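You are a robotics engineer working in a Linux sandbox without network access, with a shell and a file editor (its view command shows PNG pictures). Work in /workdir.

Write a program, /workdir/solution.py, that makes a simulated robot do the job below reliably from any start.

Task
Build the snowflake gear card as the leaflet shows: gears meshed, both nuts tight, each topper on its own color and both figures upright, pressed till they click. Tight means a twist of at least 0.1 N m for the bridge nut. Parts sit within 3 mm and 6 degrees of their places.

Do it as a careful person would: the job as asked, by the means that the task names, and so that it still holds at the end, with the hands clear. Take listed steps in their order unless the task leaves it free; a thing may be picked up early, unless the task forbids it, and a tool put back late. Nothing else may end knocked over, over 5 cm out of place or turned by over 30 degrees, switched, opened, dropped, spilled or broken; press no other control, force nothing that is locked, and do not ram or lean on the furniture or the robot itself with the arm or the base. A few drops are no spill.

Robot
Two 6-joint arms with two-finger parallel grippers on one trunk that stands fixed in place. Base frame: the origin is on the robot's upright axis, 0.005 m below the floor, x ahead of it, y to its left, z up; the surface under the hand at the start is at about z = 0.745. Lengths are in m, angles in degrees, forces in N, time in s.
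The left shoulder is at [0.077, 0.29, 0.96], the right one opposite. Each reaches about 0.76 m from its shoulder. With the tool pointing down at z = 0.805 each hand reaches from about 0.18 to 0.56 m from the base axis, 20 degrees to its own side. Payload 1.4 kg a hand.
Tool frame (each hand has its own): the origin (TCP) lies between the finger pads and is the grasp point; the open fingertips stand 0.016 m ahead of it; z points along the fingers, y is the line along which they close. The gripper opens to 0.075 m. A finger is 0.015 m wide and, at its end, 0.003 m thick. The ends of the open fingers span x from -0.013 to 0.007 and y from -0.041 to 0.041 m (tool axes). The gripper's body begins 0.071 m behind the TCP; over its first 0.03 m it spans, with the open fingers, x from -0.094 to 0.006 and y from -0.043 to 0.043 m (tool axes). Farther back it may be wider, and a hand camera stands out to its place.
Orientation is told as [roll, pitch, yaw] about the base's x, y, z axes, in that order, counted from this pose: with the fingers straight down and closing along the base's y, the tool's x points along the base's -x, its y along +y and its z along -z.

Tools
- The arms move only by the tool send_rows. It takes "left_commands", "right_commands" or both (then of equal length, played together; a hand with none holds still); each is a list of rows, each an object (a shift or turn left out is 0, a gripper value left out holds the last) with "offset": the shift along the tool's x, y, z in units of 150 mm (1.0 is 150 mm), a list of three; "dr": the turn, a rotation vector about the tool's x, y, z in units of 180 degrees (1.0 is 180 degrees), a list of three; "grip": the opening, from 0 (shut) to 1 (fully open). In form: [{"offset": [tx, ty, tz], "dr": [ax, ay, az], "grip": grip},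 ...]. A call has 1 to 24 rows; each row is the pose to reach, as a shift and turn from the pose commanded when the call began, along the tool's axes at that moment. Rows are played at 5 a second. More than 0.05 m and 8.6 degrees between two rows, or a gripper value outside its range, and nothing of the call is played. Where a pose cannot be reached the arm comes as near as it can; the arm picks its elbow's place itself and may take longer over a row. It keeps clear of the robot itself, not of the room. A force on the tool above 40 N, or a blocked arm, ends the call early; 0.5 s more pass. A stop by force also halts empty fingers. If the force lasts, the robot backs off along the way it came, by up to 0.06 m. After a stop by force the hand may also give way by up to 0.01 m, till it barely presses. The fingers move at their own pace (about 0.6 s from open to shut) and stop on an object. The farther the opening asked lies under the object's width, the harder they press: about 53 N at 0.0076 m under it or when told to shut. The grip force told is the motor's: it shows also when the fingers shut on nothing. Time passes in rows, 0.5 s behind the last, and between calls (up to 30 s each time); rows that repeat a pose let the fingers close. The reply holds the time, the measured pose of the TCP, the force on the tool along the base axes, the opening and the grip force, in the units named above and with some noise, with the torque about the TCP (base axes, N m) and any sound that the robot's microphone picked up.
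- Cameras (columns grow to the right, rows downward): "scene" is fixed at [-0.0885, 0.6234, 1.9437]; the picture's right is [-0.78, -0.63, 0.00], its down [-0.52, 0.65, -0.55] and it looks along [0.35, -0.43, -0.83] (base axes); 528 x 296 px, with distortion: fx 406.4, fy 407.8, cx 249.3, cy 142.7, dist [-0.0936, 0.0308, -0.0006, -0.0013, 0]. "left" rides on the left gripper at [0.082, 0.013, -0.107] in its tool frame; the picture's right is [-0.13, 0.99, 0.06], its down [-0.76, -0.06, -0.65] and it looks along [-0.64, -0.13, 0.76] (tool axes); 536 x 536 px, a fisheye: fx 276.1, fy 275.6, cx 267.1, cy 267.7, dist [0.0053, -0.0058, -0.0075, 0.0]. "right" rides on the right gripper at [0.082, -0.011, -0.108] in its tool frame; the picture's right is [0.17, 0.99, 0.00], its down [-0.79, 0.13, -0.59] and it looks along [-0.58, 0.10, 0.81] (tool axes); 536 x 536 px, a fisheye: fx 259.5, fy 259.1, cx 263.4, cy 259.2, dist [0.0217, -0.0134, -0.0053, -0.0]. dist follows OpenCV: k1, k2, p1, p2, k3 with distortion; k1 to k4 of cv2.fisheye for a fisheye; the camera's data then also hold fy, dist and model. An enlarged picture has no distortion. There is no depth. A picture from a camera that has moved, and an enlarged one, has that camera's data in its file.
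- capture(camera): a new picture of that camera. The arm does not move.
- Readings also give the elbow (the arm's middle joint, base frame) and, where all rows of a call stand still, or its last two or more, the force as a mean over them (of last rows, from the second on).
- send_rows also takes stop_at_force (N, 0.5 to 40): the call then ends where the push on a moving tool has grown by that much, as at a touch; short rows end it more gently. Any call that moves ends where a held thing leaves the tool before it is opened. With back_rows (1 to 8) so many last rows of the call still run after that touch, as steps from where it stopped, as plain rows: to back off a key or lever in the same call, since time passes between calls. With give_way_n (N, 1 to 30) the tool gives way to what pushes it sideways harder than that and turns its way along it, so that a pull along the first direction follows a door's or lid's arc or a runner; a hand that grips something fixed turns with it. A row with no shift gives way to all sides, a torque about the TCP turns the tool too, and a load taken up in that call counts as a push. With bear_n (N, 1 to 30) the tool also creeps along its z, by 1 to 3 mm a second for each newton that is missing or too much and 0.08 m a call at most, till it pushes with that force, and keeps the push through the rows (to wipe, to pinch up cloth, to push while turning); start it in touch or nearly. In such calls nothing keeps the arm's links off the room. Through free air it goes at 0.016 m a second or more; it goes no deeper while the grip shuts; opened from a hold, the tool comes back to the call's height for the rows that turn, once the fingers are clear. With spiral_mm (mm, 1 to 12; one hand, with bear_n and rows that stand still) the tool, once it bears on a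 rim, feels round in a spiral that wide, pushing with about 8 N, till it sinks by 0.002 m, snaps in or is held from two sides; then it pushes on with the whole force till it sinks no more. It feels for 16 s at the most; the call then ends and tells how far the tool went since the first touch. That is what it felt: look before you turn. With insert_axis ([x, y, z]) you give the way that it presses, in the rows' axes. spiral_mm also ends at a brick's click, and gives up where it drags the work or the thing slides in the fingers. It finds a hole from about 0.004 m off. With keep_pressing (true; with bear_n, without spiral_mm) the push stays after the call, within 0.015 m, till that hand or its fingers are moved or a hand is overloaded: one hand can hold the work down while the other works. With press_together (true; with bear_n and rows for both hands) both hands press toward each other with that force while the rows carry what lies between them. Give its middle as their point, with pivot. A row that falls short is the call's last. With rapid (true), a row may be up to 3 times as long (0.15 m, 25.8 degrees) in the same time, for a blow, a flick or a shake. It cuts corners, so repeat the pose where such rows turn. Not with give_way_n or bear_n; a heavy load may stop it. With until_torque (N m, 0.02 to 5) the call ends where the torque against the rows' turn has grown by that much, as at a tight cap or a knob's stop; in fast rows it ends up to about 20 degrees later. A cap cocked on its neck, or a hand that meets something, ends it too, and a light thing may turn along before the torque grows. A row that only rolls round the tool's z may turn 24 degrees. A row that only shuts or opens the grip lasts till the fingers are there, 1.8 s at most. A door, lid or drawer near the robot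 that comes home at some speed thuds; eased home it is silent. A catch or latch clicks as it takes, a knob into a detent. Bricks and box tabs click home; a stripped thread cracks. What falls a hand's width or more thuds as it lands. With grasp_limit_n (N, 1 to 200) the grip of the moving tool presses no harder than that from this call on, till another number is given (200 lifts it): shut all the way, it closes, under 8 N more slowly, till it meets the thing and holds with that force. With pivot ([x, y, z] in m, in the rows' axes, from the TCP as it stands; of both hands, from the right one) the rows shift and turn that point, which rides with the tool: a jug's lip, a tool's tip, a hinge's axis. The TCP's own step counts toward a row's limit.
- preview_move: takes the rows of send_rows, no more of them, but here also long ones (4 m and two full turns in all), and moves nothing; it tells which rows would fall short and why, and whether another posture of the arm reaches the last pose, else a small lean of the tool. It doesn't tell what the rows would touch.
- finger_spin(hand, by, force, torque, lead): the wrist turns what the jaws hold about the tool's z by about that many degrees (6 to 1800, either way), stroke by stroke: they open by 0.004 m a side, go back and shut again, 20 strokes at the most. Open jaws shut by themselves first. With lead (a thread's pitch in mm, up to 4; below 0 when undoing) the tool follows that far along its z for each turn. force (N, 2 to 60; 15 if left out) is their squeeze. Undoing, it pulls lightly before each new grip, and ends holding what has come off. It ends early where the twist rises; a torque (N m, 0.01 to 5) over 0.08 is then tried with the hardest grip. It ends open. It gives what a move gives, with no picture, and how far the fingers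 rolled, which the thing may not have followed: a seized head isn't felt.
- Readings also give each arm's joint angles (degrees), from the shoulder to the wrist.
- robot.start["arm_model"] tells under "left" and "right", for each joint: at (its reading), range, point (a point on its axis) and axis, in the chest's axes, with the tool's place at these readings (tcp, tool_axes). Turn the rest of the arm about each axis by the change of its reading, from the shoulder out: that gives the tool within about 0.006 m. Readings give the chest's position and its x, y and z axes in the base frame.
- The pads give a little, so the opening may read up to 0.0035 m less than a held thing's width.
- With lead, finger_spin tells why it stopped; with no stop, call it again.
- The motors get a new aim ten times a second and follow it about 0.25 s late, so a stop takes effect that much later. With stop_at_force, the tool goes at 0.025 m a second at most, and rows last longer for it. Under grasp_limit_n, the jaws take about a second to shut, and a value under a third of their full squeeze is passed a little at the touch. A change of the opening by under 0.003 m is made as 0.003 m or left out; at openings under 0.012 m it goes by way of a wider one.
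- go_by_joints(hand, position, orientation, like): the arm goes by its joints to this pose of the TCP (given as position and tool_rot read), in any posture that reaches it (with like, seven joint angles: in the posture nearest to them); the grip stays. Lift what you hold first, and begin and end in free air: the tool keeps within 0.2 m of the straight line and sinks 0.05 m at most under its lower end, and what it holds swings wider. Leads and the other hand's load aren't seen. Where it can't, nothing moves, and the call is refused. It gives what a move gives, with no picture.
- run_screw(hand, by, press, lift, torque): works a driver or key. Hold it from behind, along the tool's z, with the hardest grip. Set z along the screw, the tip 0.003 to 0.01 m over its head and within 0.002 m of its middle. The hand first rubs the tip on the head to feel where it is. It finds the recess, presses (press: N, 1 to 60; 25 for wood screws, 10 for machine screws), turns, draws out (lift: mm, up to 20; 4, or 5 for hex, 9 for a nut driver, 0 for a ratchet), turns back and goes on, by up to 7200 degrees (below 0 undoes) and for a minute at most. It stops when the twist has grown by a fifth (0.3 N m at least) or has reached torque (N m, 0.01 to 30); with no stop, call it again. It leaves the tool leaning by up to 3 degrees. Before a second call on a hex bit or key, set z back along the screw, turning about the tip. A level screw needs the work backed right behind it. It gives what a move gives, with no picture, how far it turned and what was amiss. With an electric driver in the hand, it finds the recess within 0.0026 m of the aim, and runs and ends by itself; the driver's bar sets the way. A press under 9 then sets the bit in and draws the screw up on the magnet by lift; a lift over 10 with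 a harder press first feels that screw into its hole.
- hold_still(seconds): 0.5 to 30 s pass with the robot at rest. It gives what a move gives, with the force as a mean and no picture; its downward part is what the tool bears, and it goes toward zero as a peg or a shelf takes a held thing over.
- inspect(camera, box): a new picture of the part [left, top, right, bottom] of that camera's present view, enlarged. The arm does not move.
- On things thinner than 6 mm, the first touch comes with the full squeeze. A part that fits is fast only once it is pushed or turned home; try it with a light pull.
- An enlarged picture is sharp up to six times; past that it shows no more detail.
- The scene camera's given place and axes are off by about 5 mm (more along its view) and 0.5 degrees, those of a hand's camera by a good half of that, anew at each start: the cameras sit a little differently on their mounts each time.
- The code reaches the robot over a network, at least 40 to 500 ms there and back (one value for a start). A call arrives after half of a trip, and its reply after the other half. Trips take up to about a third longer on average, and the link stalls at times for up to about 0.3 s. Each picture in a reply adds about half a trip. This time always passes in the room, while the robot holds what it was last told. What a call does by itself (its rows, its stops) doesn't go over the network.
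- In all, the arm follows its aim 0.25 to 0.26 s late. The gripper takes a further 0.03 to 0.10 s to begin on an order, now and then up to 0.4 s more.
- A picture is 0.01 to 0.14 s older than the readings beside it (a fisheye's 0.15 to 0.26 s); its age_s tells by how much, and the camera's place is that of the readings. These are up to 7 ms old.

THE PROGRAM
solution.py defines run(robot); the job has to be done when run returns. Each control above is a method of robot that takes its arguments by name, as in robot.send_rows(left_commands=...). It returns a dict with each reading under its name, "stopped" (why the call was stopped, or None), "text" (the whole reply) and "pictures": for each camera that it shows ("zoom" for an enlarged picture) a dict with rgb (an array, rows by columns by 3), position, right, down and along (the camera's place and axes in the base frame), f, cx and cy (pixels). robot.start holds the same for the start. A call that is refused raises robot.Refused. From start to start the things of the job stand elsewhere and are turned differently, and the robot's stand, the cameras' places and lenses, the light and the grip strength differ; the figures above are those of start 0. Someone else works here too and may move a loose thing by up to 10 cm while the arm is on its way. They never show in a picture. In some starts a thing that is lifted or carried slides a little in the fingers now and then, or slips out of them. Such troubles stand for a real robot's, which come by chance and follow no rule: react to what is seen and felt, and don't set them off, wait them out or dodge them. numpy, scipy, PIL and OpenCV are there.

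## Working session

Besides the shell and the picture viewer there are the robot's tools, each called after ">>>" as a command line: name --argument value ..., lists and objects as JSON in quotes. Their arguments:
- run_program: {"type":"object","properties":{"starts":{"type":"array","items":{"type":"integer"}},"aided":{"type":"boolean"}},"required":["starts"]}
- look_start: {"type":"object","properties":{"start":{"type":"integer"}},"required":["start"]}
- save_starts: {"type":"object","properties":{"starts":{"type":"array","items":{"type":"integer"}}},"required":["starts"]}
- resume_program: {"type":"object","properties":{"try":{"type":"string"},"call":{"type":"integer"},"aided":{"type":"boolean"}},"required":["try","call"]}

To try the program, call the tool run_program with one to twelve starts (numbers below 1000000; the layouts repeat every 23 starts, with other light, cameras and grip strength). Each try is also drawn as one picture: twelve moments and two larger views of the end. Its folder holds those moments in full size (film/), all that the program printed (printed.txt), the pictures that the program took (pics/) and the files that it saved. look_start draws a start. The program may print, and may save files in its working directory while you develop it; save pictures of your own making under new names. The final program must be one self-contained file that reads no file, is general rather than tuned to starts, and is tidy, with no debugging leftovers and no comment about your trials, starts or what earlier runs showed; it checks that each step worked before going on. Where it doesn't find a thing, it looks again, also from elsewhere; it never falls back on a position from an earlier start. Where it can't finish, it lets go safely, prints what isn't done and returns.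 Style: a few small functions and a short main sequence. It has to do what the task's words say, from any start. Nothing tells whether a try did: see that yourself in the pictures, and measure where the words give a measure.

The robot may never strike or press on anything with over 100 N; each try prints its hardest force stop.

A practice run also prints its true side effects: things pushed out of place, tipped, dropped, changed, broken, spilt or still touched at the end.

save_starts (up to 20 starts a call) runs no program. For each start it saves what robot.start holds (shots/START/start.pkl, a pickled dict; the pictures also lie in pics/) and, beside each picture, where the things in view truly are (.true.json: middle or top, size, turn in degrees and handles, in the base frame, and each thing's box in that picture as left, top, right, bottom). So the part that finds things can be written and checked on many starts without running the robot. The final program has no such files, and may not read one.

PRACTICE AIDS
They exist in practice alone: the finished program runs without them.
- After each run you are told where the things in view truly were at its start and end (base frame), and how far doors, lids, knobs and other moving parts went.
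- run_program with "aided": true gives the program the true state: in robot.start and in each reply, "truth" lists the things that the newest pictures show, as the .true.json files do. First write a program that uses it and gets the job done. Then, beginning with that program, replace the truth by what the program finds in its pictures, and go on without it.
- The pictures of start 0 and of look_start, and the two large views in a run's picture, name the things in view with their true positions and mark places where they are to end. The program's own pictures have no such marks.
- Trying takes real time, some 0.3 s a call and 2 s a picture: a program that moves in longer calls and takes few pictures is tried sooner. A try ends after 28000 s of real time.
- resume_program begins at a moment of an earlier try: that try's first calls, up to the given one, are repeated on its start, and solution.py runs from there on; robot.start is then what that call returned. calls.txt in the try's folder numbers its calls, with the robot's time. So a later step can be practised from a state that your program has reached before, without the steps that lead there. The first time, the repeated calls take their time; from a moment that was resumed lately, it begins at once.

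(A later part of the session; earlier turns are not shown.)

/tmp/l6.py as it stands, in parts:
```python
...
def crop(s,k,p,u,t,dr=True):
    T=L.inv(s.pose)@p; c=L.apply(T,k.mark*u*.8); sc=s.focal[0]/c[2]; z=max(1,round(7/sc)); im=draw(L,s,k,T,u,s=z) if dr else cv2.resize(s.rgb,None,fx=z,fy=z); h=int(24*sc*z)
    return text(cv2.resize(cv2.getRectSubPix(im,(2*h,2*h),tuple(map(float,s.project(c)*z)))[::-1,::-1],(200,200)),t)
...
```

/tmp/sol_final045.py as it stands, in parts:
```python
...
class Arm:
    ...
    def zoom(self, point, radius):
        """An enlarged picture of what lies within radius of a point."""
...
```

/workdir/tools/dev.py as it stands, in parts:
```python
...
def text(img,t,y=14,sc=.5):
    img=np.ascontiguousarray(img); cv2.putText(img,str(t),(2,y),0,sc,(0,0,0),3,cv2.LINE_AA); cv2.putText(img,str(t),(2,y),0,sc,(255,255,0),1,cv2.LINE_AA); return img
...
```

>>> run_program --starts '[500001,500003,500005,500007,500009,500011,500013,500015,500017,500019,500021,500031]'

```text
start 500001: the program ran to its end; ended at 1542 s after 943 calls; force stops 0; side effects: none; picture: runs/045_start500001/film.png
truly, at the start (base frame, m): red gear middle [0.311, 0.322, 0.759], turned 178.0 degrees; green gear middle [0.368, 0.354, 0.757], turned -163.0 degrees; yellow gear middle [0.486, 0.318, 0.759], turned 68.0 degrees; blue gear middle [0.566, 0.219, 0.759], turned 59.0 degrees; pink gear middle [0.724, 0.319, 0.753], turned 169.0 degrees; teal gear middle [0.438, 0.342, 0.758], turned 175.0 degrees; steel spacer middle [0.446, 0.247, 0.753], turned -89.0 degrees; steel spacer middle [0.37, -0.367, 0.747], turned -122.0 degrees; white bridge strip middle [0.343, -0.003, 0.759], turned 71.0 degrees; red snowflake topper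 middle [0.451, -0.274, 0.758], turned 42.0 degrees; green snowflake topper middle [0.378, -0.281, 0.753], turned 11.0 degrees; yellow snowflake topper middle [0.684, -0.226, 0.747], turned 178.0 degrees; blue snowflake topper middle [0.587, -0.304, 0.753], turned -74.0 degrees; pink snowflake topper middle [0.595, -0.222, 0.753], turned 89.0 degrees; teal snowflake topper middle [0.536, -0.314, 0.753], turned -139.0 degrees; bridge nut middle [0.471, -0.186, 0.753], turned -30.0 degrees
truly, at the end (base frame, m): green gear middle [0.517, 0.056, 0.765], turned 99.0 degrees; yellow gear middle [0.533, 0.02, 0.765], turned 45.0 degrees; blue gear middle [0.516, -0.016, 0.765], turned 28.0 degrees; pink gear middle [0.532, -0.054, 0.765], turned 131.0 degrees; teal gear middle [0.515, -0.088, 0.765], turned 52.0 degrees; white bridge strip middle [0.525, -0.001, 0.767], turned -91.0 degrees; red snowflake topper middle [0.534, 0.09, 0.785], turned 84.0 degrees; green snowflake topper middle [0.517, 0.056, 0.779], turned 44.0 degrees; yellow snowflake topper middle [0.533, 0.02, 0.779], turned -146.0 degrees; blue snowflake topper middle [0.516, -0.016, 0.779], turned -46.0 degrees; pink snowflake topper middle [0.532, -0.055, 0.779], turned 99.0 degrees; teal snowflake topper middle [0.515, -0.088, 0.779], turned -120.0 degrees; bridge nut middle [0.526, 0.13, 0.775], turned -3.0 degrees; bridge nut middle [0.523, -0.131, 0.775], turned -18.0 degrees; gingerbread figure middle [0.458, 0.087, 0.758], turned -90.0 degrees; cocoa mug figure middle [0.456, -0.087, 0.758], turned -91.0 degrees
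The card is built.

start 500003: the program ran to its end; ended at 1789 s after 1093 calls; force stops 0; side effects: none; picture: runs/045_start500003/film.png
truly, at the start (base frame, m): red gear middle [0.349, -0.061, 0.764], turned 148.0 degrees; green gear middle [0.325, 0.248, 0.764], turned -174.0 degrees; yellow gear middle [0.394, 0.265, 0.764], turned 58.0 degrees; blue gear middle [0.587, 0.323, 0.764], turned -179.0 degrees; pink gear middle [0.629, 0.209, 0.764], turned 42.0 degrees; teal gear middle [0.495, 0.336, 0.764], turned 149.0 degrees; steel spacer middle [0.332, 0.316, 0.757], turned -89.0 degrees; steel spacer middle [0.54, -0.342, 0.755], turned 99.0 degrees; white bridge strip middle [0.398, 0.009, 0.763], turned -79.0 degrees; red snowflake topper middle [0.338, -0.119, 0.757], turned 25.0 degrees; green snowflake topper middle [0.635, 0.109, 0.757], turned 144.0 degrees; yellow snowflake topper middle [0.61, -0.192, 0.757], turned 81.0 degrees; blue snowflake topper middle [0.369, -0.269, 0.757], turned 155.0 degrees; pink snowflake topper middle [0.641, -0.228, 0.757], turned -150.0 degrees; teal snowflake topper middle [0.65, -0.128, 0.757], turned -160.0 degrees; bridge nut middle [0.344, -0.197, 0.753], turned -166.0 degrees
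truly, at the end (base frame, m): red gear middle [0.579, 0.108, 0.77], turned 171.0 degrees; green gear middle [0.564, 0.071, 0.77], turned -149.0 degrees; yellow gear middle [0.584, 0.035, 0.77], turned 46.0 degrees; blue gear middle [0.57, -0.004, 0.77], turned 155.0 degrees; pink gear middle [0.59, -0.043, 0.77], turned 24.0 degrees; teal gear middle [0.574, -0.08, 0.77], turned 105.0 degrees; steel spacer middle [0.586, -0.124, 0.764], turned -170.0 degrees; white bridge strip middle [0.577, 0.013, 0.772], turned -86.0 degrees; red snowflake topper middle [0.579, 0.108, 0.79], turned 144.0 degrees; green snowflake topper middle [0.564, 0.071, 0.785], turned 144.0 degrees; yellow snowflake topper middle [0.584, 0.035, 0.785], turned 109.0 degrees; blue snowflake topper middle [0.57, -0.004, 0.785], turned 149.0 degrees; pink snowflake topper middle [0.589, -0.044, 0.785], turned -127.0 degrees; teal snowflake topper middle [0.575, -0.08, 0.785], turned -156.0 degrees; bridge nut middle [0.568, 0.149, 0.781], turned -28.0 degrees; bridge nut middle [0.586, -0.124, 0.781], turned -139.0 degrees
The card is built.

start 500005: the program ran to its end; ended at 1508 s after 876 calls; force stops 0; side effects: none; picture: runs/045_start500005/film.png
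truly, at the start (base frame, m): red gear middle [0.226, 0.255, 0.752], turned -58.0 degrees; green gear middle [0.353, 0.274, 0.752], turned 83.0 degrees; yellow gear middle [0.455, 0.394, 0.752], turned -125.0 degrees; blue gear middle [0.507, 0.325, 0.752], turned -72.0 degrees; pink gear middle [0.484, 0.251, 0.752], turned 30.0 degrees; teal gear middle [0.214, 0.142, 0.752], turned -83.0 degrees; steel spacer middle [0.41, 0.331, 0.746], turned 52.0 degrees; steel spacer middle [0.309, -0.014, 0.746], turned -92.0 degrees; white bridge strip middle [0.267, 0.063, 0.752], turned 89.0 degrees; red snowflake topper middle [0.317, 0.055, 0.751], turned 26.0 degrees; green snowflake topper middle [0.584, -0.211, 0.74], turned -121.0 degrees; yellow snowflake topper middle [0.512, -0.156, 0.746], turned -113.0 degrees; blue snowflake topper middle [0.504, -0.197, 0.746], turned 78.0 degrees; pink snowflake topper middle [0.332, -0.231, 0.746], turned -159.0 degrees; teal snowflake topper middle [0.491, -0.265, 0.746], turned -65.0 degrees; bridge nut middle [0.337, -0.174, 0.746], turned -126.0 degrees
truly, at the end (base frame, m): red gear middle [0.452, 0.146, 0.759], turned 5.0 degrees; green gear middle [0.434, 0.113, 0.759], turned 119.0 degrees; yellow gear middle [0.45, 0.076, 0.759], turned -167.0 degrees; blue gear middle [0.431, 0.04, 0.759], turned -93.0 degrees; pink gear middle [0.446, 0.0, 0.759], turned -9.0 degrees; teal gear middle [0.428, -0.033, 0.759], turned 73.0 degrees; steel spacer middle [0.446, 0.187, 0.752], turned 40.0 degrees; steel spacer middle [0.435, -0.076, 0.752], turned -70.0 degrees; white bridge strip middle [0.44, 0.056, 0.76], turned -93.0 degrees; red snowflake topper middle [0.452, 0.146, 0.778], turned 88.0 degrees; green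 snowflake topper middle [0.434, 0.113, 0.772], turned -67.0 degrees; yellow snowflake topper middle [0.45, 0.076, 0.772], turned -73.0 degrees; blue snowflake topper middle [0.431, 0.04, 0.772], turned 172.0 degrees; pink snowflake topper middle [0.446, 0.0, 0.772], turned -147.0 degrees; teal snowflake topper middle [0.428, -0.033, 0.772], turned -8.0 degrees; bridge nut middle [0.446, 0.187, 0.769], turned 50.0 degrees
The card is built.

start 500007: the program ran to its end; ended at 2076 s after 1109 calls; force stops 0; side effects: none; picture: runs/045_start500007/film.png
truly, at the start (base frame, m): red gear middle [0.477, 0.322, 0.756], turned -9.0 degrees; green gear middle [0.595, 0.276, 0.756], turned 168.0 degrees; yellow gear middle [0.37, 0.044, 0.756], turned -7.0 degrees; blue gear middle [0.459, 0.165, 0.756], turned 69.0 degrees; pink gear middle [0.732, 0.261, 0.751], turned 18.0 degrees; teal gear middle [0.555, 0.165, 0.756], turned 22.0 degrees; steel spacer middle [0.467, 0.228, 0.75], turned 88.0 degrees; steel spacer middle [0.478, -0.219, 0.75], turned -168.0 degrees; white bridge strip middle [0.32, -0.055, 0.748], turned 88.0 degrees; red snowflake topper middle [0.426, -0.37, 0.755], turned -171.0 degrees; green snowflake topper middle [0.641, -0.151, 0.75], turned -8.0 degrees; yellow snowflake topper middle [0.656, 0.063, 0.75], turned 131.0 degrees; blue snowflake topper middle [0.59, -0.34, 0.75], turned 1.0 degrees; pink snowflake topper middle [0.34, -0.147, 0.748], turned 34.0 degrees; teal snowflake topper middle [0.635, -0.228, 0.75], turned -114.0 degrees; bridge nut middle [0.406, -0.162, 0.75], turned 46.0 degrees
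truly, at the end (base frame, m): red gear middle [0.567, 0.059, 0.762], turned -25.0 degrees; green gear middle [0.553, 0.026, 0.762], turned 150.0 degrees; yellow gear middle [0.57, -0.007, 0.762], turned 12.0 degrees; blue gear middle [0.556, -0.043, 0.762], turned 55.0 degrees; pink gear middle [0.574, -0.078, 0.762], turned -7.0 degrees; teal gear middle [0.56, -0.111, 0.762], turned -10.0 degrees; steel spacer middle [0.57, -0.151, 0.756], turned -165.0 degrees; white bridge strip middle [0.564, -0.027, 0.764], turned -87.0 degrees; red snowflake topper middle [0.567, 0.059, 0.78], turned -112.0 degrees; green snowflake topper middle [0.553, 0.026, 0.775], turned 43.0 degrees; yellow snowflake topper middle [0.57, -0.007, 0.775], turned 118.0 degrees; blue snowflake topper middle [0.556, -0.043, 0.775], turned -2.0 degrees; pink snowflake topper middle [0.574, -0.078, 0.775], turned -72.0 degrees; teal snowflake topper middle [0.56, -0.111, 0.775], turned -97.0 degrees; bridge nut middle [0.57, -0.151, 0.772], turned 107.0 degrees; bridge nut middle [0.557, 0.096, 0.772], turned 134.0 degrees
The card is built.

start 500009: the program ran to its end; ended at 1848 s after 1051 calls; force stops 0; side effects: none; picture: runs/045_start500009/film.png
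truly, at the start (base frame, m): red gear middle [0.304, 0.059, 0.765], turned -157.0 degrees; green gear middle [0.326, 0.273, 0.764], turned -24.0 degrees; yellow gear middle [0.236, 0.202, 0.763], turned -141.0 degrees; blue gear middle [0.534, 0.209, 0.765], turned 113.0 degrees; pink gear middle [0.509, 0.147, 0.765], turned -130.0 degrees; teal gear middle [0.356, 0.194, 0.765], turned -130.0 degrees; steel spacer middle [0.399, 0.247, 0.759], turned 81.0 degrees; steel spacer middle [0.325, -0.073, 0.759], turned 178.0 degrees; white bridge strip middle [0.258, -0.144, 0.763], turned -90.0 degrees; red snowflake topper middle [0.327, -0.252, 0.764], turned -32.0 degrees; green snowflake topper middle [0.532, -0.262, 0.759], turned 132.0 degrees; yellow snowflake topper middle [0.522, -0.317, 0.759], turned -114.0 degrees; blue snowflake topper middle [0.525, -0.057, 0.759], turned -155.0 degrees; pink snowflake topper middle [0.198, -0.363, 0.753], turned -104.0 degrees; teal snowflake topper middle [0.544, -0.098, 0.759], turned -72.0 degrees; bridge nut middle [0.272, -0.389, 0.759], turned 85.0 degrees
truly, at the end (base frame, m): green gear middle [0.449, -0.046, 0.771], turned -139.0 degrees; yellow gear middle [0.46, -0.082, 0.771], turned 9.0 degrees; blue gear middle [0.44, -0.116, 0.771], turned 83.0 degrees; pink gear middle [0.451, -0.154, 0.771], turned -151.0 degrees; teal gear middle [0.431, -0.185, 0.771], turned -170.0 degrees; white bridge strip middle [0.45, -0.101, 0.773], turned -97.0 degrees; red snowflake topper middle [0.469, -0.016, 0.789], turned -37.0 degrees; green snowflake topper middle [0.449, -0.046, 0.784], turned 103.0 degrees; yellow snowflake topper middle [0.46, -0.082, 0.784], turned 13.0 degrees; blue snowflake topper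 middle [0.44, -0.116, 0.784], turned 153.0 degrees; pink snowflake topper middle [0.451, -0.154, 0.784], turned -17.0 degrees; teal snowflake topper middle [0.431, -0.185, 0.784], turned -127.0 degrees; bridge nut middle [0.465, 0.023, 0.781], turned -136.0 degrees; bridge nut middle [0.434, -0.226, 0.781], turned -11.0 degrees; gingerbread figure middle [0.395, -0.01, 0.764], turned -97.0 degrees; cocoa mug figure middle [0.375, -0.177, 0.764], turned -98.0 degrees
The card is built.

start 500011: the program ran to its end; ended at 1582 s after 887 calls; force stops 0; side effects: none; picture: runs/045_start500011/film.png
truly, at the start (base frame, m): red gear middle [0.389, 0.48, 0.754], turned -20.0 degrees; green gear middle [0.299, 0.45, 0.754], turned 175.0 degrees; yellow gear middle [0.547, 0.288, 0.754], turned 28.0 degrees; blue gear middle [0.465, 0.462, 0.754], turned 73.0 degrees; pink gear middle [0.242, 0.173, 0.754], turned 170.0 degrees; teal gear middle [0.406, 0.387, 0.754], turned -23.0 degrees; steel spacer middle [0.365, 0.077, 0.748], turned -66.0 degrees; steel spacer middle [0.342, 0.182, 0.748], turned 20.0 degrees; white bridge strip middle [0.294, -0.16, 0.744], turned -102.0 degrees; red snowflake topper middle [0.258, 0.063, 0.753], turned 125.0 degrees; green snowflake topper middle [0.535, 0.184, 0.748], turned -38.0 degrees; yellow snowflake topper middle [0.517, -0.058, 0.748], turned -124.0 degrees; blue snowflake topper middle [0.55, -0.174, 0.748], turned -131.0 degrees; pink snowflake topper middle [0.384, -0.205, 0.748], turned 165.0 degrees; teal snowflake topper middle [0.558, 0.037, 0.748], turned -107.0 degrees; bridge nut middle [0.239, 0.097, 0.748], turned -112.0 degrees
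truly, at the end (base frame, m): green gear middle [0.455, 0.195, 0.76], turned 104.0 degrees; yellow gear middle [0.473, 0.162, 0.76], turned -70.0 degrees; blue gear middle [0.46, 0.127, 0.76], turned 34.0 degrees; pink gear middle [0.478, 0.093, 0.76], turned -168.0 degrees; teal gear middle [0.465, 0.059, 0.76], turned -111.0 degrees; steel spacer middle [0.475, 0.02, 0.754], turned -116.0 degrees; white bridge strip middle [0.466, 0.143, 0.762], turned -86.0 degrees; red snowflake topper middle [0.468, 0.228, 0.778], turned -136.0 degrees; green snowflake topper middle [0.455, 0.195, 0.773], turned 19.0 degrees; yellow snowflake topper middle [0.473, 0.162, 0.773], turned -101.0 degrees; blue snowflake topper middle [0.46, 0.127, 0.773], turned -101.0 degrees; pink snowflake topper middle [0.478, 0.093, 0.773], turned 179.0 degrees; teal snowflake topper middle [0.465, 0.059, 0.773], turned -126.0 degrees; bridge nut middle [0.458, 0.264, 0.769], turned -83.0 degrees; bridge nut middle [0.475, 0.021, 0.769], turned -97.0 degrees; gingerbread figure middle [0.397, 0.219, 0.753], turned -85.0 degrees
The card is built.

start 500013: the program ran to its end; ended at 1601 s after 884 calls; force stops 0; side effects: none; picture: runs/045_start500013/film.png
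truly, at the start (base frame, m): red gear middle [0.313, 0.264, 0.746], turned 25.0 degrees; green gear middle [0.416, 0.19, 0.749], turned -41.0 degrees; yellow gear middle [0.526, 0.337, 0.743], turned 19.0 degrees; blue gear middle [0.664, 0.312, 0.746], turned 17.0 degrees; pink gear middle [0.606, 0.15, 0.749], turned 68.0 degrees; teal gear middle [0.425, 0.258, 0.749], turned -29.0 degrees; steel spacer middle [0.349, 0.295, 0.743], turned -1.0 degrees; steel spacer middle [0.514, -0.237, 0.743], turned 78.0 degrees; white bridge strip middle [0.387, -0.031, 0.748], turned 91.0 degrees; red snowflake topper middle [0.338, -0.245, 0.748], turned -16.0 degrees; green snowflake topper middle [0.573, -0.338, 0.742], turned -103.0 degrees; yellow snowflake topper middle [0.623, -0.167, 0.742], turned 42.0 degrees; blue snowflake topper middle [0.655, -0.331, 0.742], turned 97.0 degrees; pink snowflake topper middle [0.328, -0.207, 0.737], turned 75.0 degrees; teal snowflake topper middle [0.718, -0.268, 0.737], turned 87.0 degrees; bridge nut middle [0.434, 0.012, 0.743], turned 178.0 degrees
truly, at the end (base frame, m): green gear middle [0.541, 0.02, 0.754], turned -45.0 degrees; yellow gear middle [0.557, -0.012, 0.754], turned -42.0 degrees; blue gear middle [0.544, -0.046, 0.754], turned -10.0 degrees; pink gear middle [0.56, -0.08, 0.754], turned 57.0 degrees; teal gear middle [0.547, -0.112, 0.754], turned -66.0 degrees; white bridge strip middle [0.55, -0.03, 0.756], turned -87.0 degrees; red snowflake topper middle [0.555, 0.052, 0.772], turned -37.0 degrees; green snowflake topper middle [0.541, 0.02, 0.766], turned -23.0 degrees; yellow snowflake topper middle [0.557, -0.012, 0.766], turned 78.0 degrees; blue snowflake topper middle [0.544, -0.046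, 0.766], turned 118.0 degrees; pink snowflake topper middle [0.56, -0.08, 0.766], turned 38.0 degrees; teal snowflake topper middle [0.546, -0.112, 0.766], turned 111.0 degrees; bridge nut middle [0.545, 0.088, 0.763], turned -158.0 degrees; bridge nut middle [0.555, -0.15, 0.763], turned -46.0 degrees; gingerbread figure middle [0.485, 0.046, 0.748], turned -87.0 degrees; cocoa mug figure middle [0.492, -0.113, 0.748], turned -88.0 degrees
The card is built.

start 500015: the program ran to its end; ended at 1551 s after 922 calls; force stops 0; side effects: none; picture: runs/045_start500015/film.png
truly, at the start (base frame, m): red gear middle [0.315, 0.445, 0.757], turned 156.0 degrees; green gear middle [0.39, 0.462, 0.757], turned -93.0 degrees; yellow gear middle [0.48, 0.335, 0.757], turned -38.0 degrees; blue gear middle [0.546, 0.43, 0.757], turned -83.0 degrees; pink gear middle [0.566, 0.252, 0.757], turned 6.0 degrees; teal gear middle [0.273, 0.373, 0.757], turned 52.0 degrees; steel spacer middle [0.396, 0.378, 0.75], turned 110.0 degrees; steel spacer middle [0.261, -0.235, 0.744], turned 4.0 degrees; white bridge strip middle [0.311, 0.083, 0.755], turned -97.0 degrees; red snowflake topper middle [0.282, -0.162, 0.755], turned -120.0 degrees; green snowflake topper middle [0.566, -0.116, 0.75], turned -170.0 degrees; yellow snowflake topper middle [0.58, -0.142, 0.75], turned -68.0 degrees; blue snowflake topper middle [0.492, -0.191, 0.75], turned -137.0 degrees; pink snowflake topper middle [0.39, -0.189, 0.75], turned -138.0 degrees; teal snowflake topper middle [0.574, 0.068, 0.75], turned -160.0 degrees; bridge nut middle [0.257, -0.031, 0.75], turned -145.0 degrees
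truly, at the end (base frame, m): green gear middle [0.473, 0.191, 0.763], turned -152.0 degrees; blue gear middle [0.475, 0.117, 0.763], turned -129.0 degrees; pink gear middle [0.494, 0.078, 0.763], turned 24.0 degrees; teal gear middle [0.478, 0.042, 0.763], turned -40.0 degrees; steel spacer middle [0.488, -0.001, 0.756], turned -48.0 degrees; white bridge strip middle [0.483, 0.134, 0.765], turned -88.0 degrees; red snowflake topper middle [0.489, 0.227, 0.783], turned -23.0 degrees; green snowflake topper middle [0.473, 0.191, 0.777], turned -142.0 degrees; yellow snowflake topper middle [0.491, 0.156, 0.777], turned 17.0 degrees; blue snowflake topper middle [0.475, 0.117, 0.777], turned -118.0 degrees; pink snowflake topper middle [0.494, 0.078, 0.777], turned -123.0 degrees; teal snowflake topper middle [0.478, 0.042, 0.777], turned -168.0 degrees; bridge nut middle [0.479, 0.268, 0.773], turned -168.0 degrees; bridge nut middle [0.488, -0.001, 0.773], turned 46.0 degrees; gingerbread figure middle [0.41, 0.221, 0.756], turned -88.0 degrees; cocoa mug figure middle [0.416, 0.041, 0.756], turned -88.0 degrees
The card is built.

start 500017: the program ran to its end; ended at 1618 s after 961 calls; force stops 0; side effects: none; picture: runs/045_start500017/film.png
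truly, at the start (base frame, m): red gear middle [0.289, 0.225, 0.761], turned 83.0 degrees; green gear middle [0.612, 0.357, 0.764], turned 60.0 degrees; yellow gear middle [0.495, 0.447, 0.764], turned -11.0 degrees; blue gear middle [0.428, 0.343, 0.764], turned -100.0 degrees; pink gear middle [0.63, 0.191, 0.764], turned -22.0 degrees; teal gear middle [0.423, 0.43, 0.764], turned -97.0 degrees; steel spacer middle [0.34, 0.346, 0.758], turned -106.0 degrees; steel spacer middle [0.534, -0.184, 0.758], turned 159.0 degrees; white bridge strip middle [0.403, 0.105, 0.763], turned -90.0 degrees; red snowflake topper middle [0.469, -0.197, 0.763], turned -64.0 degrees; green snowflake topper middle [0.574, -0.215, 0.757], turned -12.0 degrees; yellow snowflake topper middle [0.648, -0.113, 0.757], turned -175.0 degrees; blue snowflake topper middle [0.632, -0.053, 0.757], turned 102.0 degrees; pink snowflake topper middle [0.319, 0.035, 0.757], turned -131.0 degrees; teal snowflake topper middle [0.694, -0.207, 0.752], turned 37.0 degrees; bridge nut middle [0.324, -0.201, 0.758], turned -75.0 degrees
truly, at the end (base frame, m): red gear middle [0.557, 0.207, 0.771], turned 140.0 degrees; green gear middle [0.54, 0.172, 0.771], turned 37.0 degrees; yellow gear middle [0.558, 0.136, 0.771], turned -73.0 degrees; blue gear middle [0.542, 0.099, 0.771], turned -130.0 degrees; pink gear middle [0.559, 0.06, 0.771], turned -33.0 degrees; teal gear middle [0.542, 0.025, 0.771], turned -162.0 degrees; steel spacer middle [0.549, 0.247, 0.764], turned -159.0 degrees; steel spacer middle [0.551, -0.018, 0.764], turned 165.0 degrees; white bridge strip middle [0.55, 0.115, 0.772], turned -90.0 degrees; red snowflake topper middle [0.557, 0.207, 0.79], turned 16.0 degrees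; green snowflake topper middle [0.54, 0.172, 0.784], turned -39.0 degrees; yellow snowflake topper middle [0.558, 0.136, 0.784], turned -154.0 degrees; blue snowflake topper middle [0.542, 0.099, 0.784], turned 106.0 degrees; pink snowflake topper middle [0.559, 0.06, 0.784], turned -119.0 degrees; teal snowflake topper middle [0.542, 0.025, 0.784], turned 66.0 degrees; bridge nut middle [0.551, -0.018, 0.781], turned -104.0 degrees
The card is built.

start 500019: the program ran to its end; ended at 1576 s after 891 calls; force stops 0; side effects: none; picture: runs/045_start500019/film.png
truly, at the start (base frame, m): red gear middle [0.389, 0.241, 0.756], turned -144.0 degrees; green gear middle [0.411, 0.138, 0.756], turned -157.0 degrees; yellow gear middle [0.239, 0.127, 0.756], turned -3.0 degrees; blue gear middle [0.633, 0.183, 0.75], turned 91.0 degrees; pink gear middle [0.532, 0.103, 0.756], turned 130.0 degrees; teal gear middle [0.345, 0.124, 0.756], turned 141.0 degrees; steel spacer middle [0.331, 0.167, 0.749], turned -99.0 degrees; steel spacer middle [0.342, -0.391, 0.749], turned -59.0 degrees; white bridge strip middle [0.258, -0.067, 0.755], turned 87.0 degrees; red snowflake topper middle [0.224, -0.271, 0.755], turned -65.0 degrees; green snowflake topper middle [0.425, -0.41, 0.749], turned 101.0 degrees; yellow snowflake topper middle [0.24, -0.352, 0.749], turned -103.0 degrees; blue snowflake topper middle [0.428, -0.35, 0.749], turned 117.0 degrees; pink snowflake topper middle [0.51, -0.179, 0.749], turned 43.0 degrees; teal snowflake topper middle [0.494, -0.244, 0.749], turned -90.0 degrees; bridge nut middle [0.261, -0.293, 0.749], turned 43.0 degrees
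truly, at the end (base frame, m): green gear middle [0.432, -0.022, 0.762], turned -179.0 degrees; yellow gear middle [0.446, -0.058, 0.762], turned 40.0 degrees; blue gear middle [0.427, -0.093, 0.762], turned 46.0 degrees; pink gear middle [0.44, -0.132, 0.762], turned 101.0 degrees; teal gear middle [0.421, -0.165, 0.762], turned 98.0 degrees; white bridge strip middle [0.436, -0.078, 0.764], turned -94.0 degrees; red snowflake topper middle [0.451, 0.01, 0.781], turned 96.0 degrees; green snowflake topper middle [0.432, -0.022, 0.775], turned 161.0 degrees; yellow snowflake topper middle [0.446, -0.058, 0.775], turned -59.0 degrees; blue snowflake topper middle [0.427, -0.093, 0.775], turned 136.0 degrees; pink snowflake topper middle [0.44, -0.133, 0.775], turned -34.0 degrees; teal snowflake topper middle [0.421, -0.166, 0.775], turned -79.0 degrees; bridge nut middle [0.426, -0.208, 0.772], turned 114.0 degrees; bridge nut middle [0.446, 0.051, 0.772], turned -62.0 degrees; gingerbread figure middle [0.375, 0.013, 0.755], turned -94.0 degrees; cocoa mug figure middle [0.362, -0.16, 0.755], turned -95.0 degrees
The card is built.

start 500021: the program ran to its end; ended at 1427 s after 836 calls; force stops 0; side effects: none; picture: runs/045_start500021/film.png
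truly, at the start (base frame, m): red gear middle [0.262, 0.05, 0.755], turned 82.0 degrees; green gear middle [0.579, 0.308, 0.755], turned -68.0 degrees; yellow gear middle [0.309, 0.191, 0.755], turned 65.0 degrees; blue gear middle [0.514, 0.27, 0.755], turned 107.0 degrees; pink gear middle [0.58, 0.259, 0.755], turned -64.0 degrees; teal gear middle [0.434, 0.311, 0.755], turned 51.0 degrees; steel spacer middle [0.349, 0.264, 0.749], turned -113.0 degrees; steel spacer middle [0.351, -0.206, 0.749], turned -90.0 degrees; white bridge strip middle [0.259, -0.193, 0.745], turned 92.0 degrees; red snowflake topper middle [0.486, -0.199, 0.754], turned 57.0 degrees; green snowflake topper middle [0.57, -0.128, 0.748], turned -74.0 degrees; yellow snowflake topper middle [0.572, -0.279, 0.748], turned -95.0 degrees; blue snowflake topper middle [0.524, -0.281, 0.748], turned 17.0 degrees; pink snowflake topper middle [0.463, -0.308, 0.748], turned -158.0 degrees; teal snowflake topper middle [0.586, -0.214, 0.748], turned 51.0 degrees; bridge nut middle [0.323, 0.023, 0.749], turned 77.0 degrees
truly, at the end (base frame, m): red gear middle [0.493, 0.068, 0.76], turned 140.0 degrees; green gear middle [0.479, 0.036, 0.76], turned -131.0 degrees; yellow gear middle [0.496, 0.003, 0.76], turned 77.0 degrees; blue gear middle [0.481, -0.031, 0.76], turned 71.0 degrees; pink gear middle [0.497, -0.066, 0.76], turned -88.0 degrees; teal gear middle [0.483, -0.098, 0.76], turned 7.0 degrees; white bridge strip middle [0.488, -0.016, 0.762], turned -88.0 degrees; red snowflake topper middle [0.494, 0.068, 0.778], turned 86.0 degrees; green snowflake topper middle [0.479, 0.036, 0.773], turned -18.0 degrees; yellow snowflake topper middle [0.496, 0.003, 0.773], turned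 -54.0 degrees; blue snowflake topper middle [0.481, -0.031, 0.773], turned 52.0 degrees; pink snowflake topper middle [0.497, -0.066, 0.773], turned -114.0 degrees; teal snowflake topper middle [0.483, -0.098, 0.773], turned 52.0 degrees; bridge nut middle [0.485, 0.105, 0.77], turned -2.0 degrees; bridge nut middle [0.492, -0.137, 0.77], turned 82.0 degrees; gingerbread figure middle [0.423, 0.063, 0.754], turned -88.0 degrees
The card is built.

start 500031: the program ran to its end; ended at 1618 s after 924 calls; force stops 0; side effects: none; picture: runs/045_start500031/film.png
truly, at the start (base frame, m): red gear middle [0.444, 0.279, 0.767], turned -111.0 degrees; green gear middle [0.581, 0.319, 0.767], turned 105.0 degrees; yellow gear middle [0.321, 0.36, 0.767], turned 142.0 degrees; blue gear middle [0.452, 0.342, 0.767], turned 165.0 degrees; pink gear middle [0.519, 0.219, 0.767], turned 37.0 degrees; teal gear middle [0.364, 0.26, 0.767], turned -111.0 degrees; steel spacer middle [0.23, 0.223, 0.761], turned -177.0 degrees; steel spacer middle [0.185, -0.221, 0.761], turned -146.0 degrees; white bridge strip middle [0.219, -0.039, 0.767], turned 81.0 degrees; red snowflake topper middle [0.315, -0.03, 0.766], turned -19.0 degrees; green snowflake topper middle [0.348, -0.221, 0.761], turned -4.0 degrees; yellow snowflake topper middle [0.507, -0.201, 0.761], turned 120.0 degrees; blue snowflake topper middle [0.506, -0.248, 0.761], turned 56.0 degrees; pink snowflake topper middle [0.441, -0.275, 0.761], turned 16.0 degrees; teal snowflake topper middle [0.503, -0.082, 0.761], turned -19.0 degrees; bridge nut middle [0.457, -0.332, 0.755], turned 37.0 degrees
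truly, at the end (base frame, m): green gear middle [0.437, 0.089, 0.773], turned 71.0 degrees; blue gear middle [0.427, 0.022, 0.773], turned 122.0 degrees; teal gear middle [0.417, -0.045, 0.773], turned -170.0 degrees; steel spacer middle [0.42, -0.085, 0.767], turned 128.0 degrees; white bridge strip middle [0.436, 0.036, 0.774], turned -98.0 degrees; red snowflake topper middle [0.456, 0.118, 0.791], turned 17.0 degrees; green snowflake topper middle [0.437, 0.089, 0.785], turned -28.0 degrees; yellow snowflake topper middle [0.447, 0.054, 0.785], turned 97.0 degrees; blue snowflake topper middle [0.427, 0.022, 0.785], turned 157.0 degrees; pink snowflake topper middle [0.437, -0.016, 0.785], turned 62.0 degrees; teal snowflake topper middle [0.417, -0.045, 0.785], turned -44.0 degrees; bridge nut middle [0.419, -0.085, 0.782], turned -132.0 degrees; bridge nut middle [0.454, 0.156, 0.782], turned -173.0 degrees; gingerbread figure middle [0.385, 0.125, 0.766], turned -98.0 degrees; cocoa mug figure middle [0.362, -0.036, 0.766], turned -100.0 degrees; brown project board middle [0.377, 0.047, 0.757], turned -97.0 degrees
The card is built.
```

```bash
cd /workdir; ls runs/045_start500007 runs/045_start500007/film; ls runs/045_start500007/pics | tail -8; tail -5 runs/045_start500007/calls.txt | cut -c1-250; for d in runs/045*; do echo $d $(grep -c go_by_joints $d/calls.txt) $(cat $d/printed.txt | tail -2 | cut -c1-200); done
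```

```text
runs/045_start500007:
calls.txt
film
film.png
pics
printed.txt
solution.py

runs/045_start500007/film:
00_0s.png
01_56s.png
02_110s.png
03_180s.png
04_318s.png
05_491s.png
06_695s.png
07_907s.png
08_1118s.png
09_1380s.png
10_1701s.png
11_2076s.png
992_zoom.json
992_zoom.png
996_zoom.json
996_zoom.png
998_right.json
998_right.png
999_zoom.json
999_zoom.png
1105 2063.6 s send_rows
1106 2065.8 s send_rows
1107 2067.2 s send_rows
1108 2072.8 s send_rows
1109 2075.4 s send_rows
runs/045_start500001 8 The card is built.
runs/045_start500003 8 The card is built.
runs/045_start500005 6 The card is built.
runs/045_start500007 6 The card is built.
runs/045_start500009 8 The card is built.
runs/045_start500011 6 The card is built.
runs/045_start500013 10 The card is built.
runs/045_start500015 6 The card is built.
runs/045_start500017 8 The card is built.
runs/045_start500019 8 The card is built.
runs/045_start500021 6 The card is built.
runs/045_start500031 6 The card is built.
```

View /workdir/runs/045_start500007/film.png

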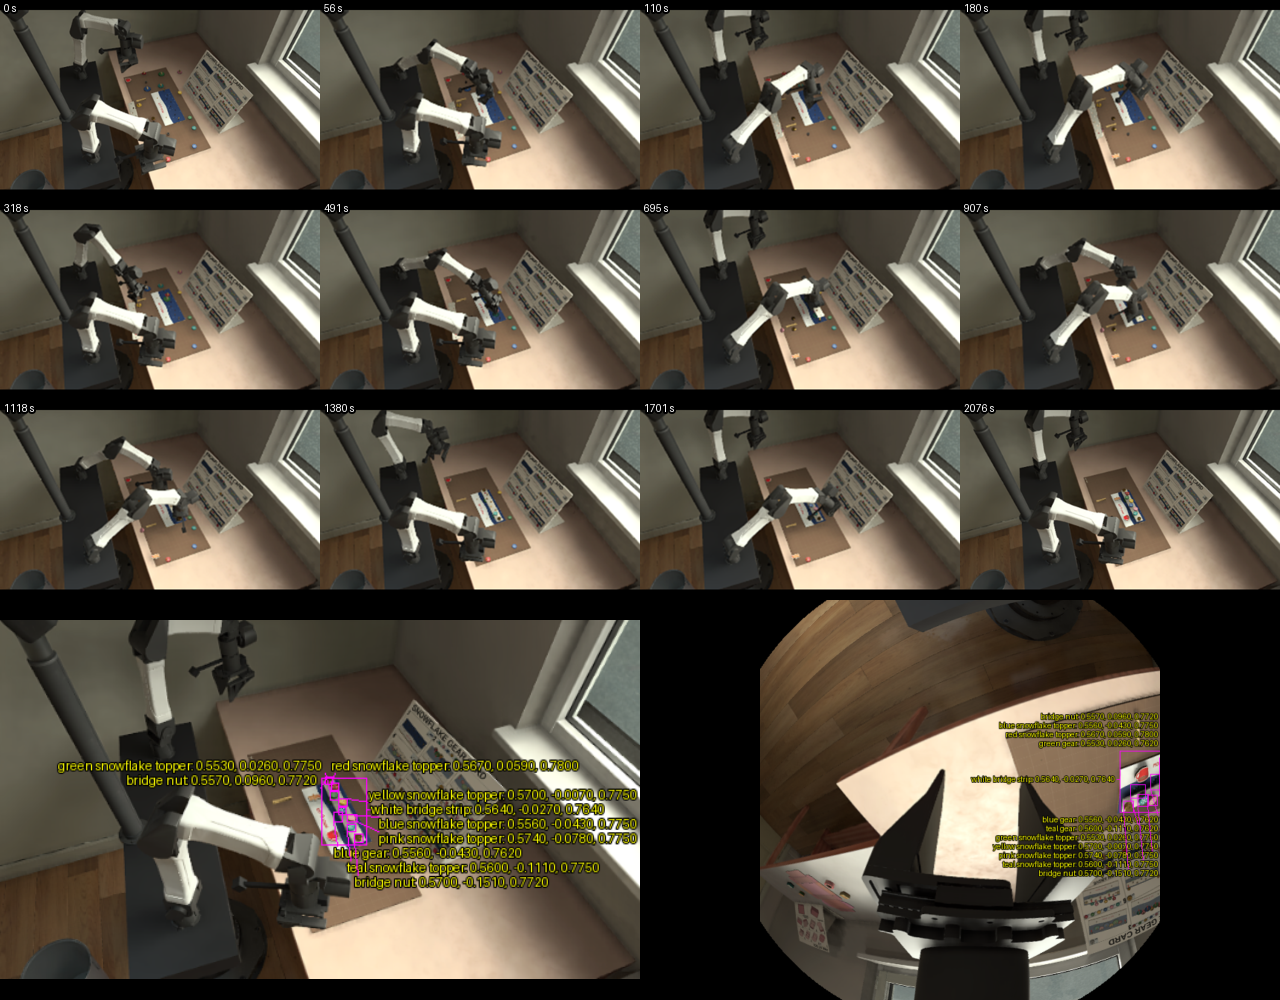

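```bash
cd /workdir; python - <<'E'
import glob,re,os
from PIL import Image,ImageDraw
ims=[]
for d in sorted(glob.glob('runs/045*')):
    fs=sorted([f for f in glob.glob(d+'/pics/*.png') if 'zoom' not in f and 'scene' not in f],key=lambda f:int(os.path.basename(f).split('_')[0]))
    im=Image.open(fs[-1]).convert('RGB').crop((18,40,518,440)); ImageDraw.Draw(im).text((4,4),d[-6:]+' '+os.path.basename(fs[-1]),fill='yellow'); ims.append(im)
    print(d,[l.split()[:2] for l in open(d+'/calls.txt') if 'go_by' in l])
S=Image.new('RGB',(2000,1200))
for i,im in enumerate(ims): S.paste(im,(i%4*500,i//4*400))
S.save('/tmp/end045.png')
E
grep -n "go_by_joints" -B12 -A6 src/a_core.py | head -90; grep -n "resync" src/*.py
```

```text
runs/045_start500001 [['1', '1.4'], ['2', '2.7'], ['488', '830.6'], ['489', '831.4'], ['499', '842.4'], ['500', '843.1'], ['652', '1089.4'], ['653', '1090.2']]
runs/045_start500003 [['1', '1.6'], ['2', '3.0'], ['548', '940.0'], ['549', '940.9'], ['784', '1267.0'], ['785', '1268.0'], ['796', '1279.8'], ['797', '1280.7']]
runs/045_start500005 [['1', '1.3'], ['2', '2.8'], ['477', '821.6'], ['478', '822.4'], ['625', '1062.2'], ['626', '1063.0']]
runs/045_start500007 [['1', '1.5'], ['2', '2.6'], ['515', '974.1'], ['516', '975.2'], ['691', '1266.6'], ['692', '1267.6']]
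runs/045_start500009 [['1', '1.6'], ['2', '2.8'], ['559', '951.7'], ['560', '952.5'], ['760', '1378.0'], ['761', '1378.8'], ['773', '1391.4'], ['774', '1392.2']]
runs/045_start500011 [['1', '1.3'], ['2', '3.0'], ['456', '845.4'], ['457', '846.3'], ['639', '1143.6'], ['640', '1144.6']]
runs/045_start500013 [['1', '1.1'], ['2', '2.3'], ['486', '906.0'], ['487', '907.0'], ['501', '924.5'], ['502', '925.5'], ['639', '1184.2'], ['640', '1185.1'], ['651', '1199.1'], ['652', '1200.1']]
runs/045_start500015 [['1', '1.1'], ['2', '2.7'], ['475', '817.5'], ['476', '818.4'], ['665', '1122.2'], ['666', '1123.0']]
runs/045_start500017 [['1', '1.1'], ['2', '2.1'], ['440', '752.3'], ['441', '753.1'], ['451', '764.6'], ['452', '765.5'], ['646', '1033.6'], ['647', '1034.4']]
runs/045_start500019 [['1', '1.6'], ['2', '2.8'], ['496', '898.7'], ['497', '899.5'], ['508', '912.0'], ['509', '912.8'], ['635', '1131.6'], ['636', '1132.4']]
runs/045_start500021 [['1', '1.6'], ['2', '2.9'], ['484', '865.5'], ['485', '866.3'], ['610', '1078.3'], ['611', '1079.1']]
runs/045_start500031 [['1', '1.5'], ['2', '3.0'], ['461', '821.1'], ['462', '821.9'], ['592', '1034.3'], ['593', '1035.1']]
193-        try:
194-            reply = getattr(self.robot, control)(**arguments)
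195-        except self.robot.Refused as refusal:
196-            raise Trouble(refusal) from None
197-        self.clicked |= bool(re.search("^heard.*(snap|click)", reply["text"], re.MULTILINE))
198-        return reply
199-
200-    def resync(self, aim):
201-        """Commands an absolute pose, so that the commanded pose is known again."""
202-        pose, self.aim, self.strain = self.chain(aim, False), self.q, 0
203-        angles = Rotation.from_matrix((pose @ frame(turn=Y * np.pi))[:3, :3]).as_euler("xyz", degrees=True)
204-        with contextlib.suppress(Trouble):
205:            self.read(self.call("go_by_joints", hand=self.name, position=(pose[:3, 3] / 1000).tolist(), orientation=angles.tolist()))
206-            self.aim = aim
207-
208-    def divide(self, a, b, rapid):
209-        """The rows that lead from one aim to the next."""
210-        size = np.max(norm((self.chain(a)[1] @ (b - a)).reshape(2, 3), axis=1) / (40, .14))
211-        return np.linspace(a, b, int(size / (3 if rapid else 1)) + 2)[1:]
src/a_core.py:200:    def resync(self, aim):
src/a_core.py:229:                    arm.resync(arm.q)
src/e_bench.py:222:        arm.resync(arm.solve(parking_pose(arm)))
```

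View /tmp/end045.png

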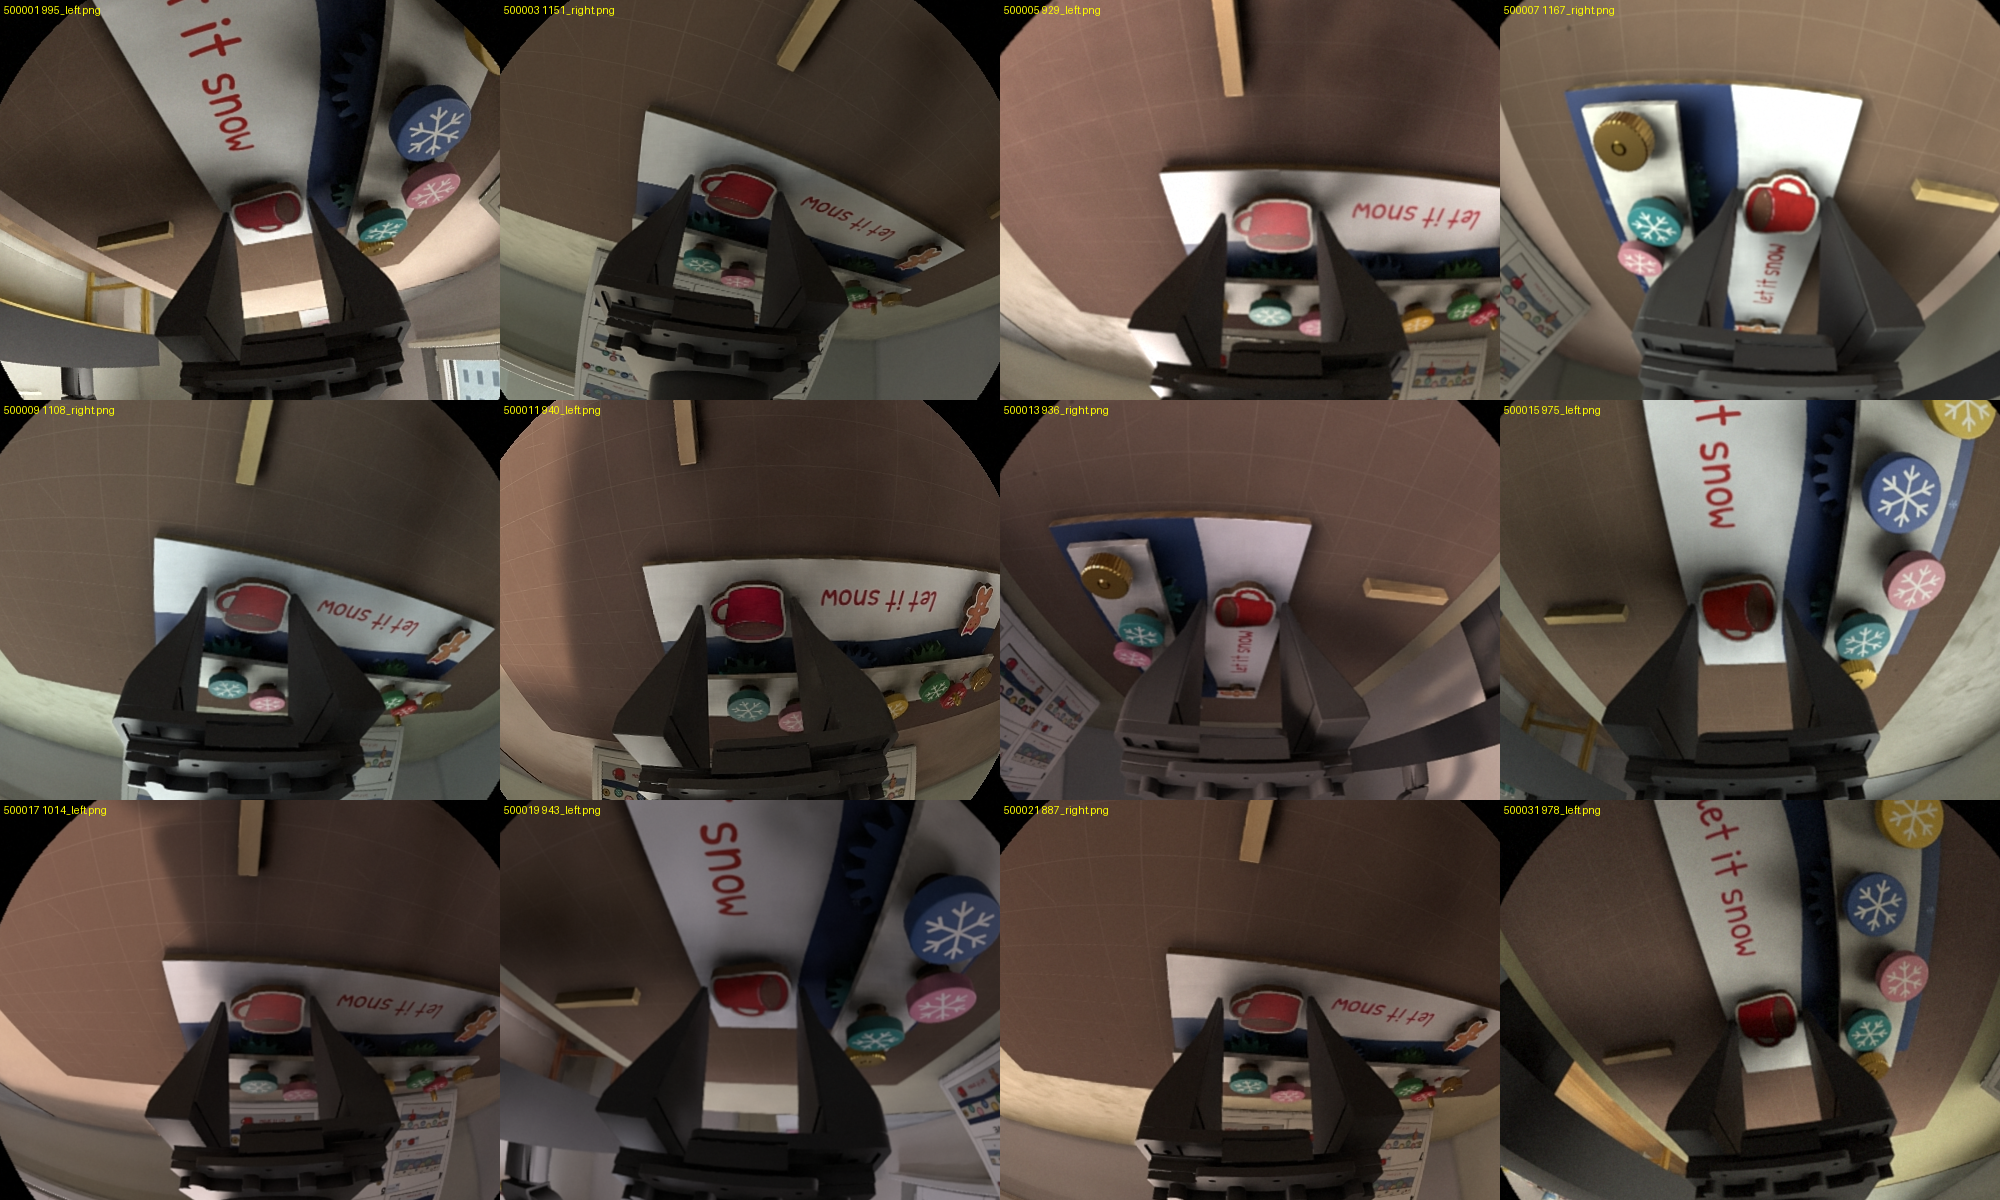

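```bash
cd /workdir; cat > /tmp/strip.py <<'E'
import glob,os,sys
from PIL import Image,ImageDraw
d,lo,hi,out=sys.argv[1],int(sys.argv[2]),int(sys.argv[3]),sys.argv[4]
n=lambda f:int(os.path.basename(f).split('_')[0])
fs=sorted([f for f in glob.glob(d+'/pics/*zoom.png') if lo<=n(f)<=hi],key=n)
print(len(fs)); W=14; s=140
S=Image.new('RGB',(W*s,(len(fs)+W-1)//W*s))
for i,f in enumerate(fs):
    im=Image.open(f).convert('RGB').resize((s,s)); ImageDraw.Draw(im).text((2,2),str(n(f)),fill='yellow'); S.paste(im,(i%W*s,i//W*s))
S.save(out)
E
python /tmp/strip.py runs/045_start500007 740 1170 /tmp/a.png; python /tmp/strip.py runs/045_start500009 610 830 /tmp/b.png;  python /tmp/strip.py runs/045_start500003 100 1160 /tmp/c.png
```

```text
122
38
225
```

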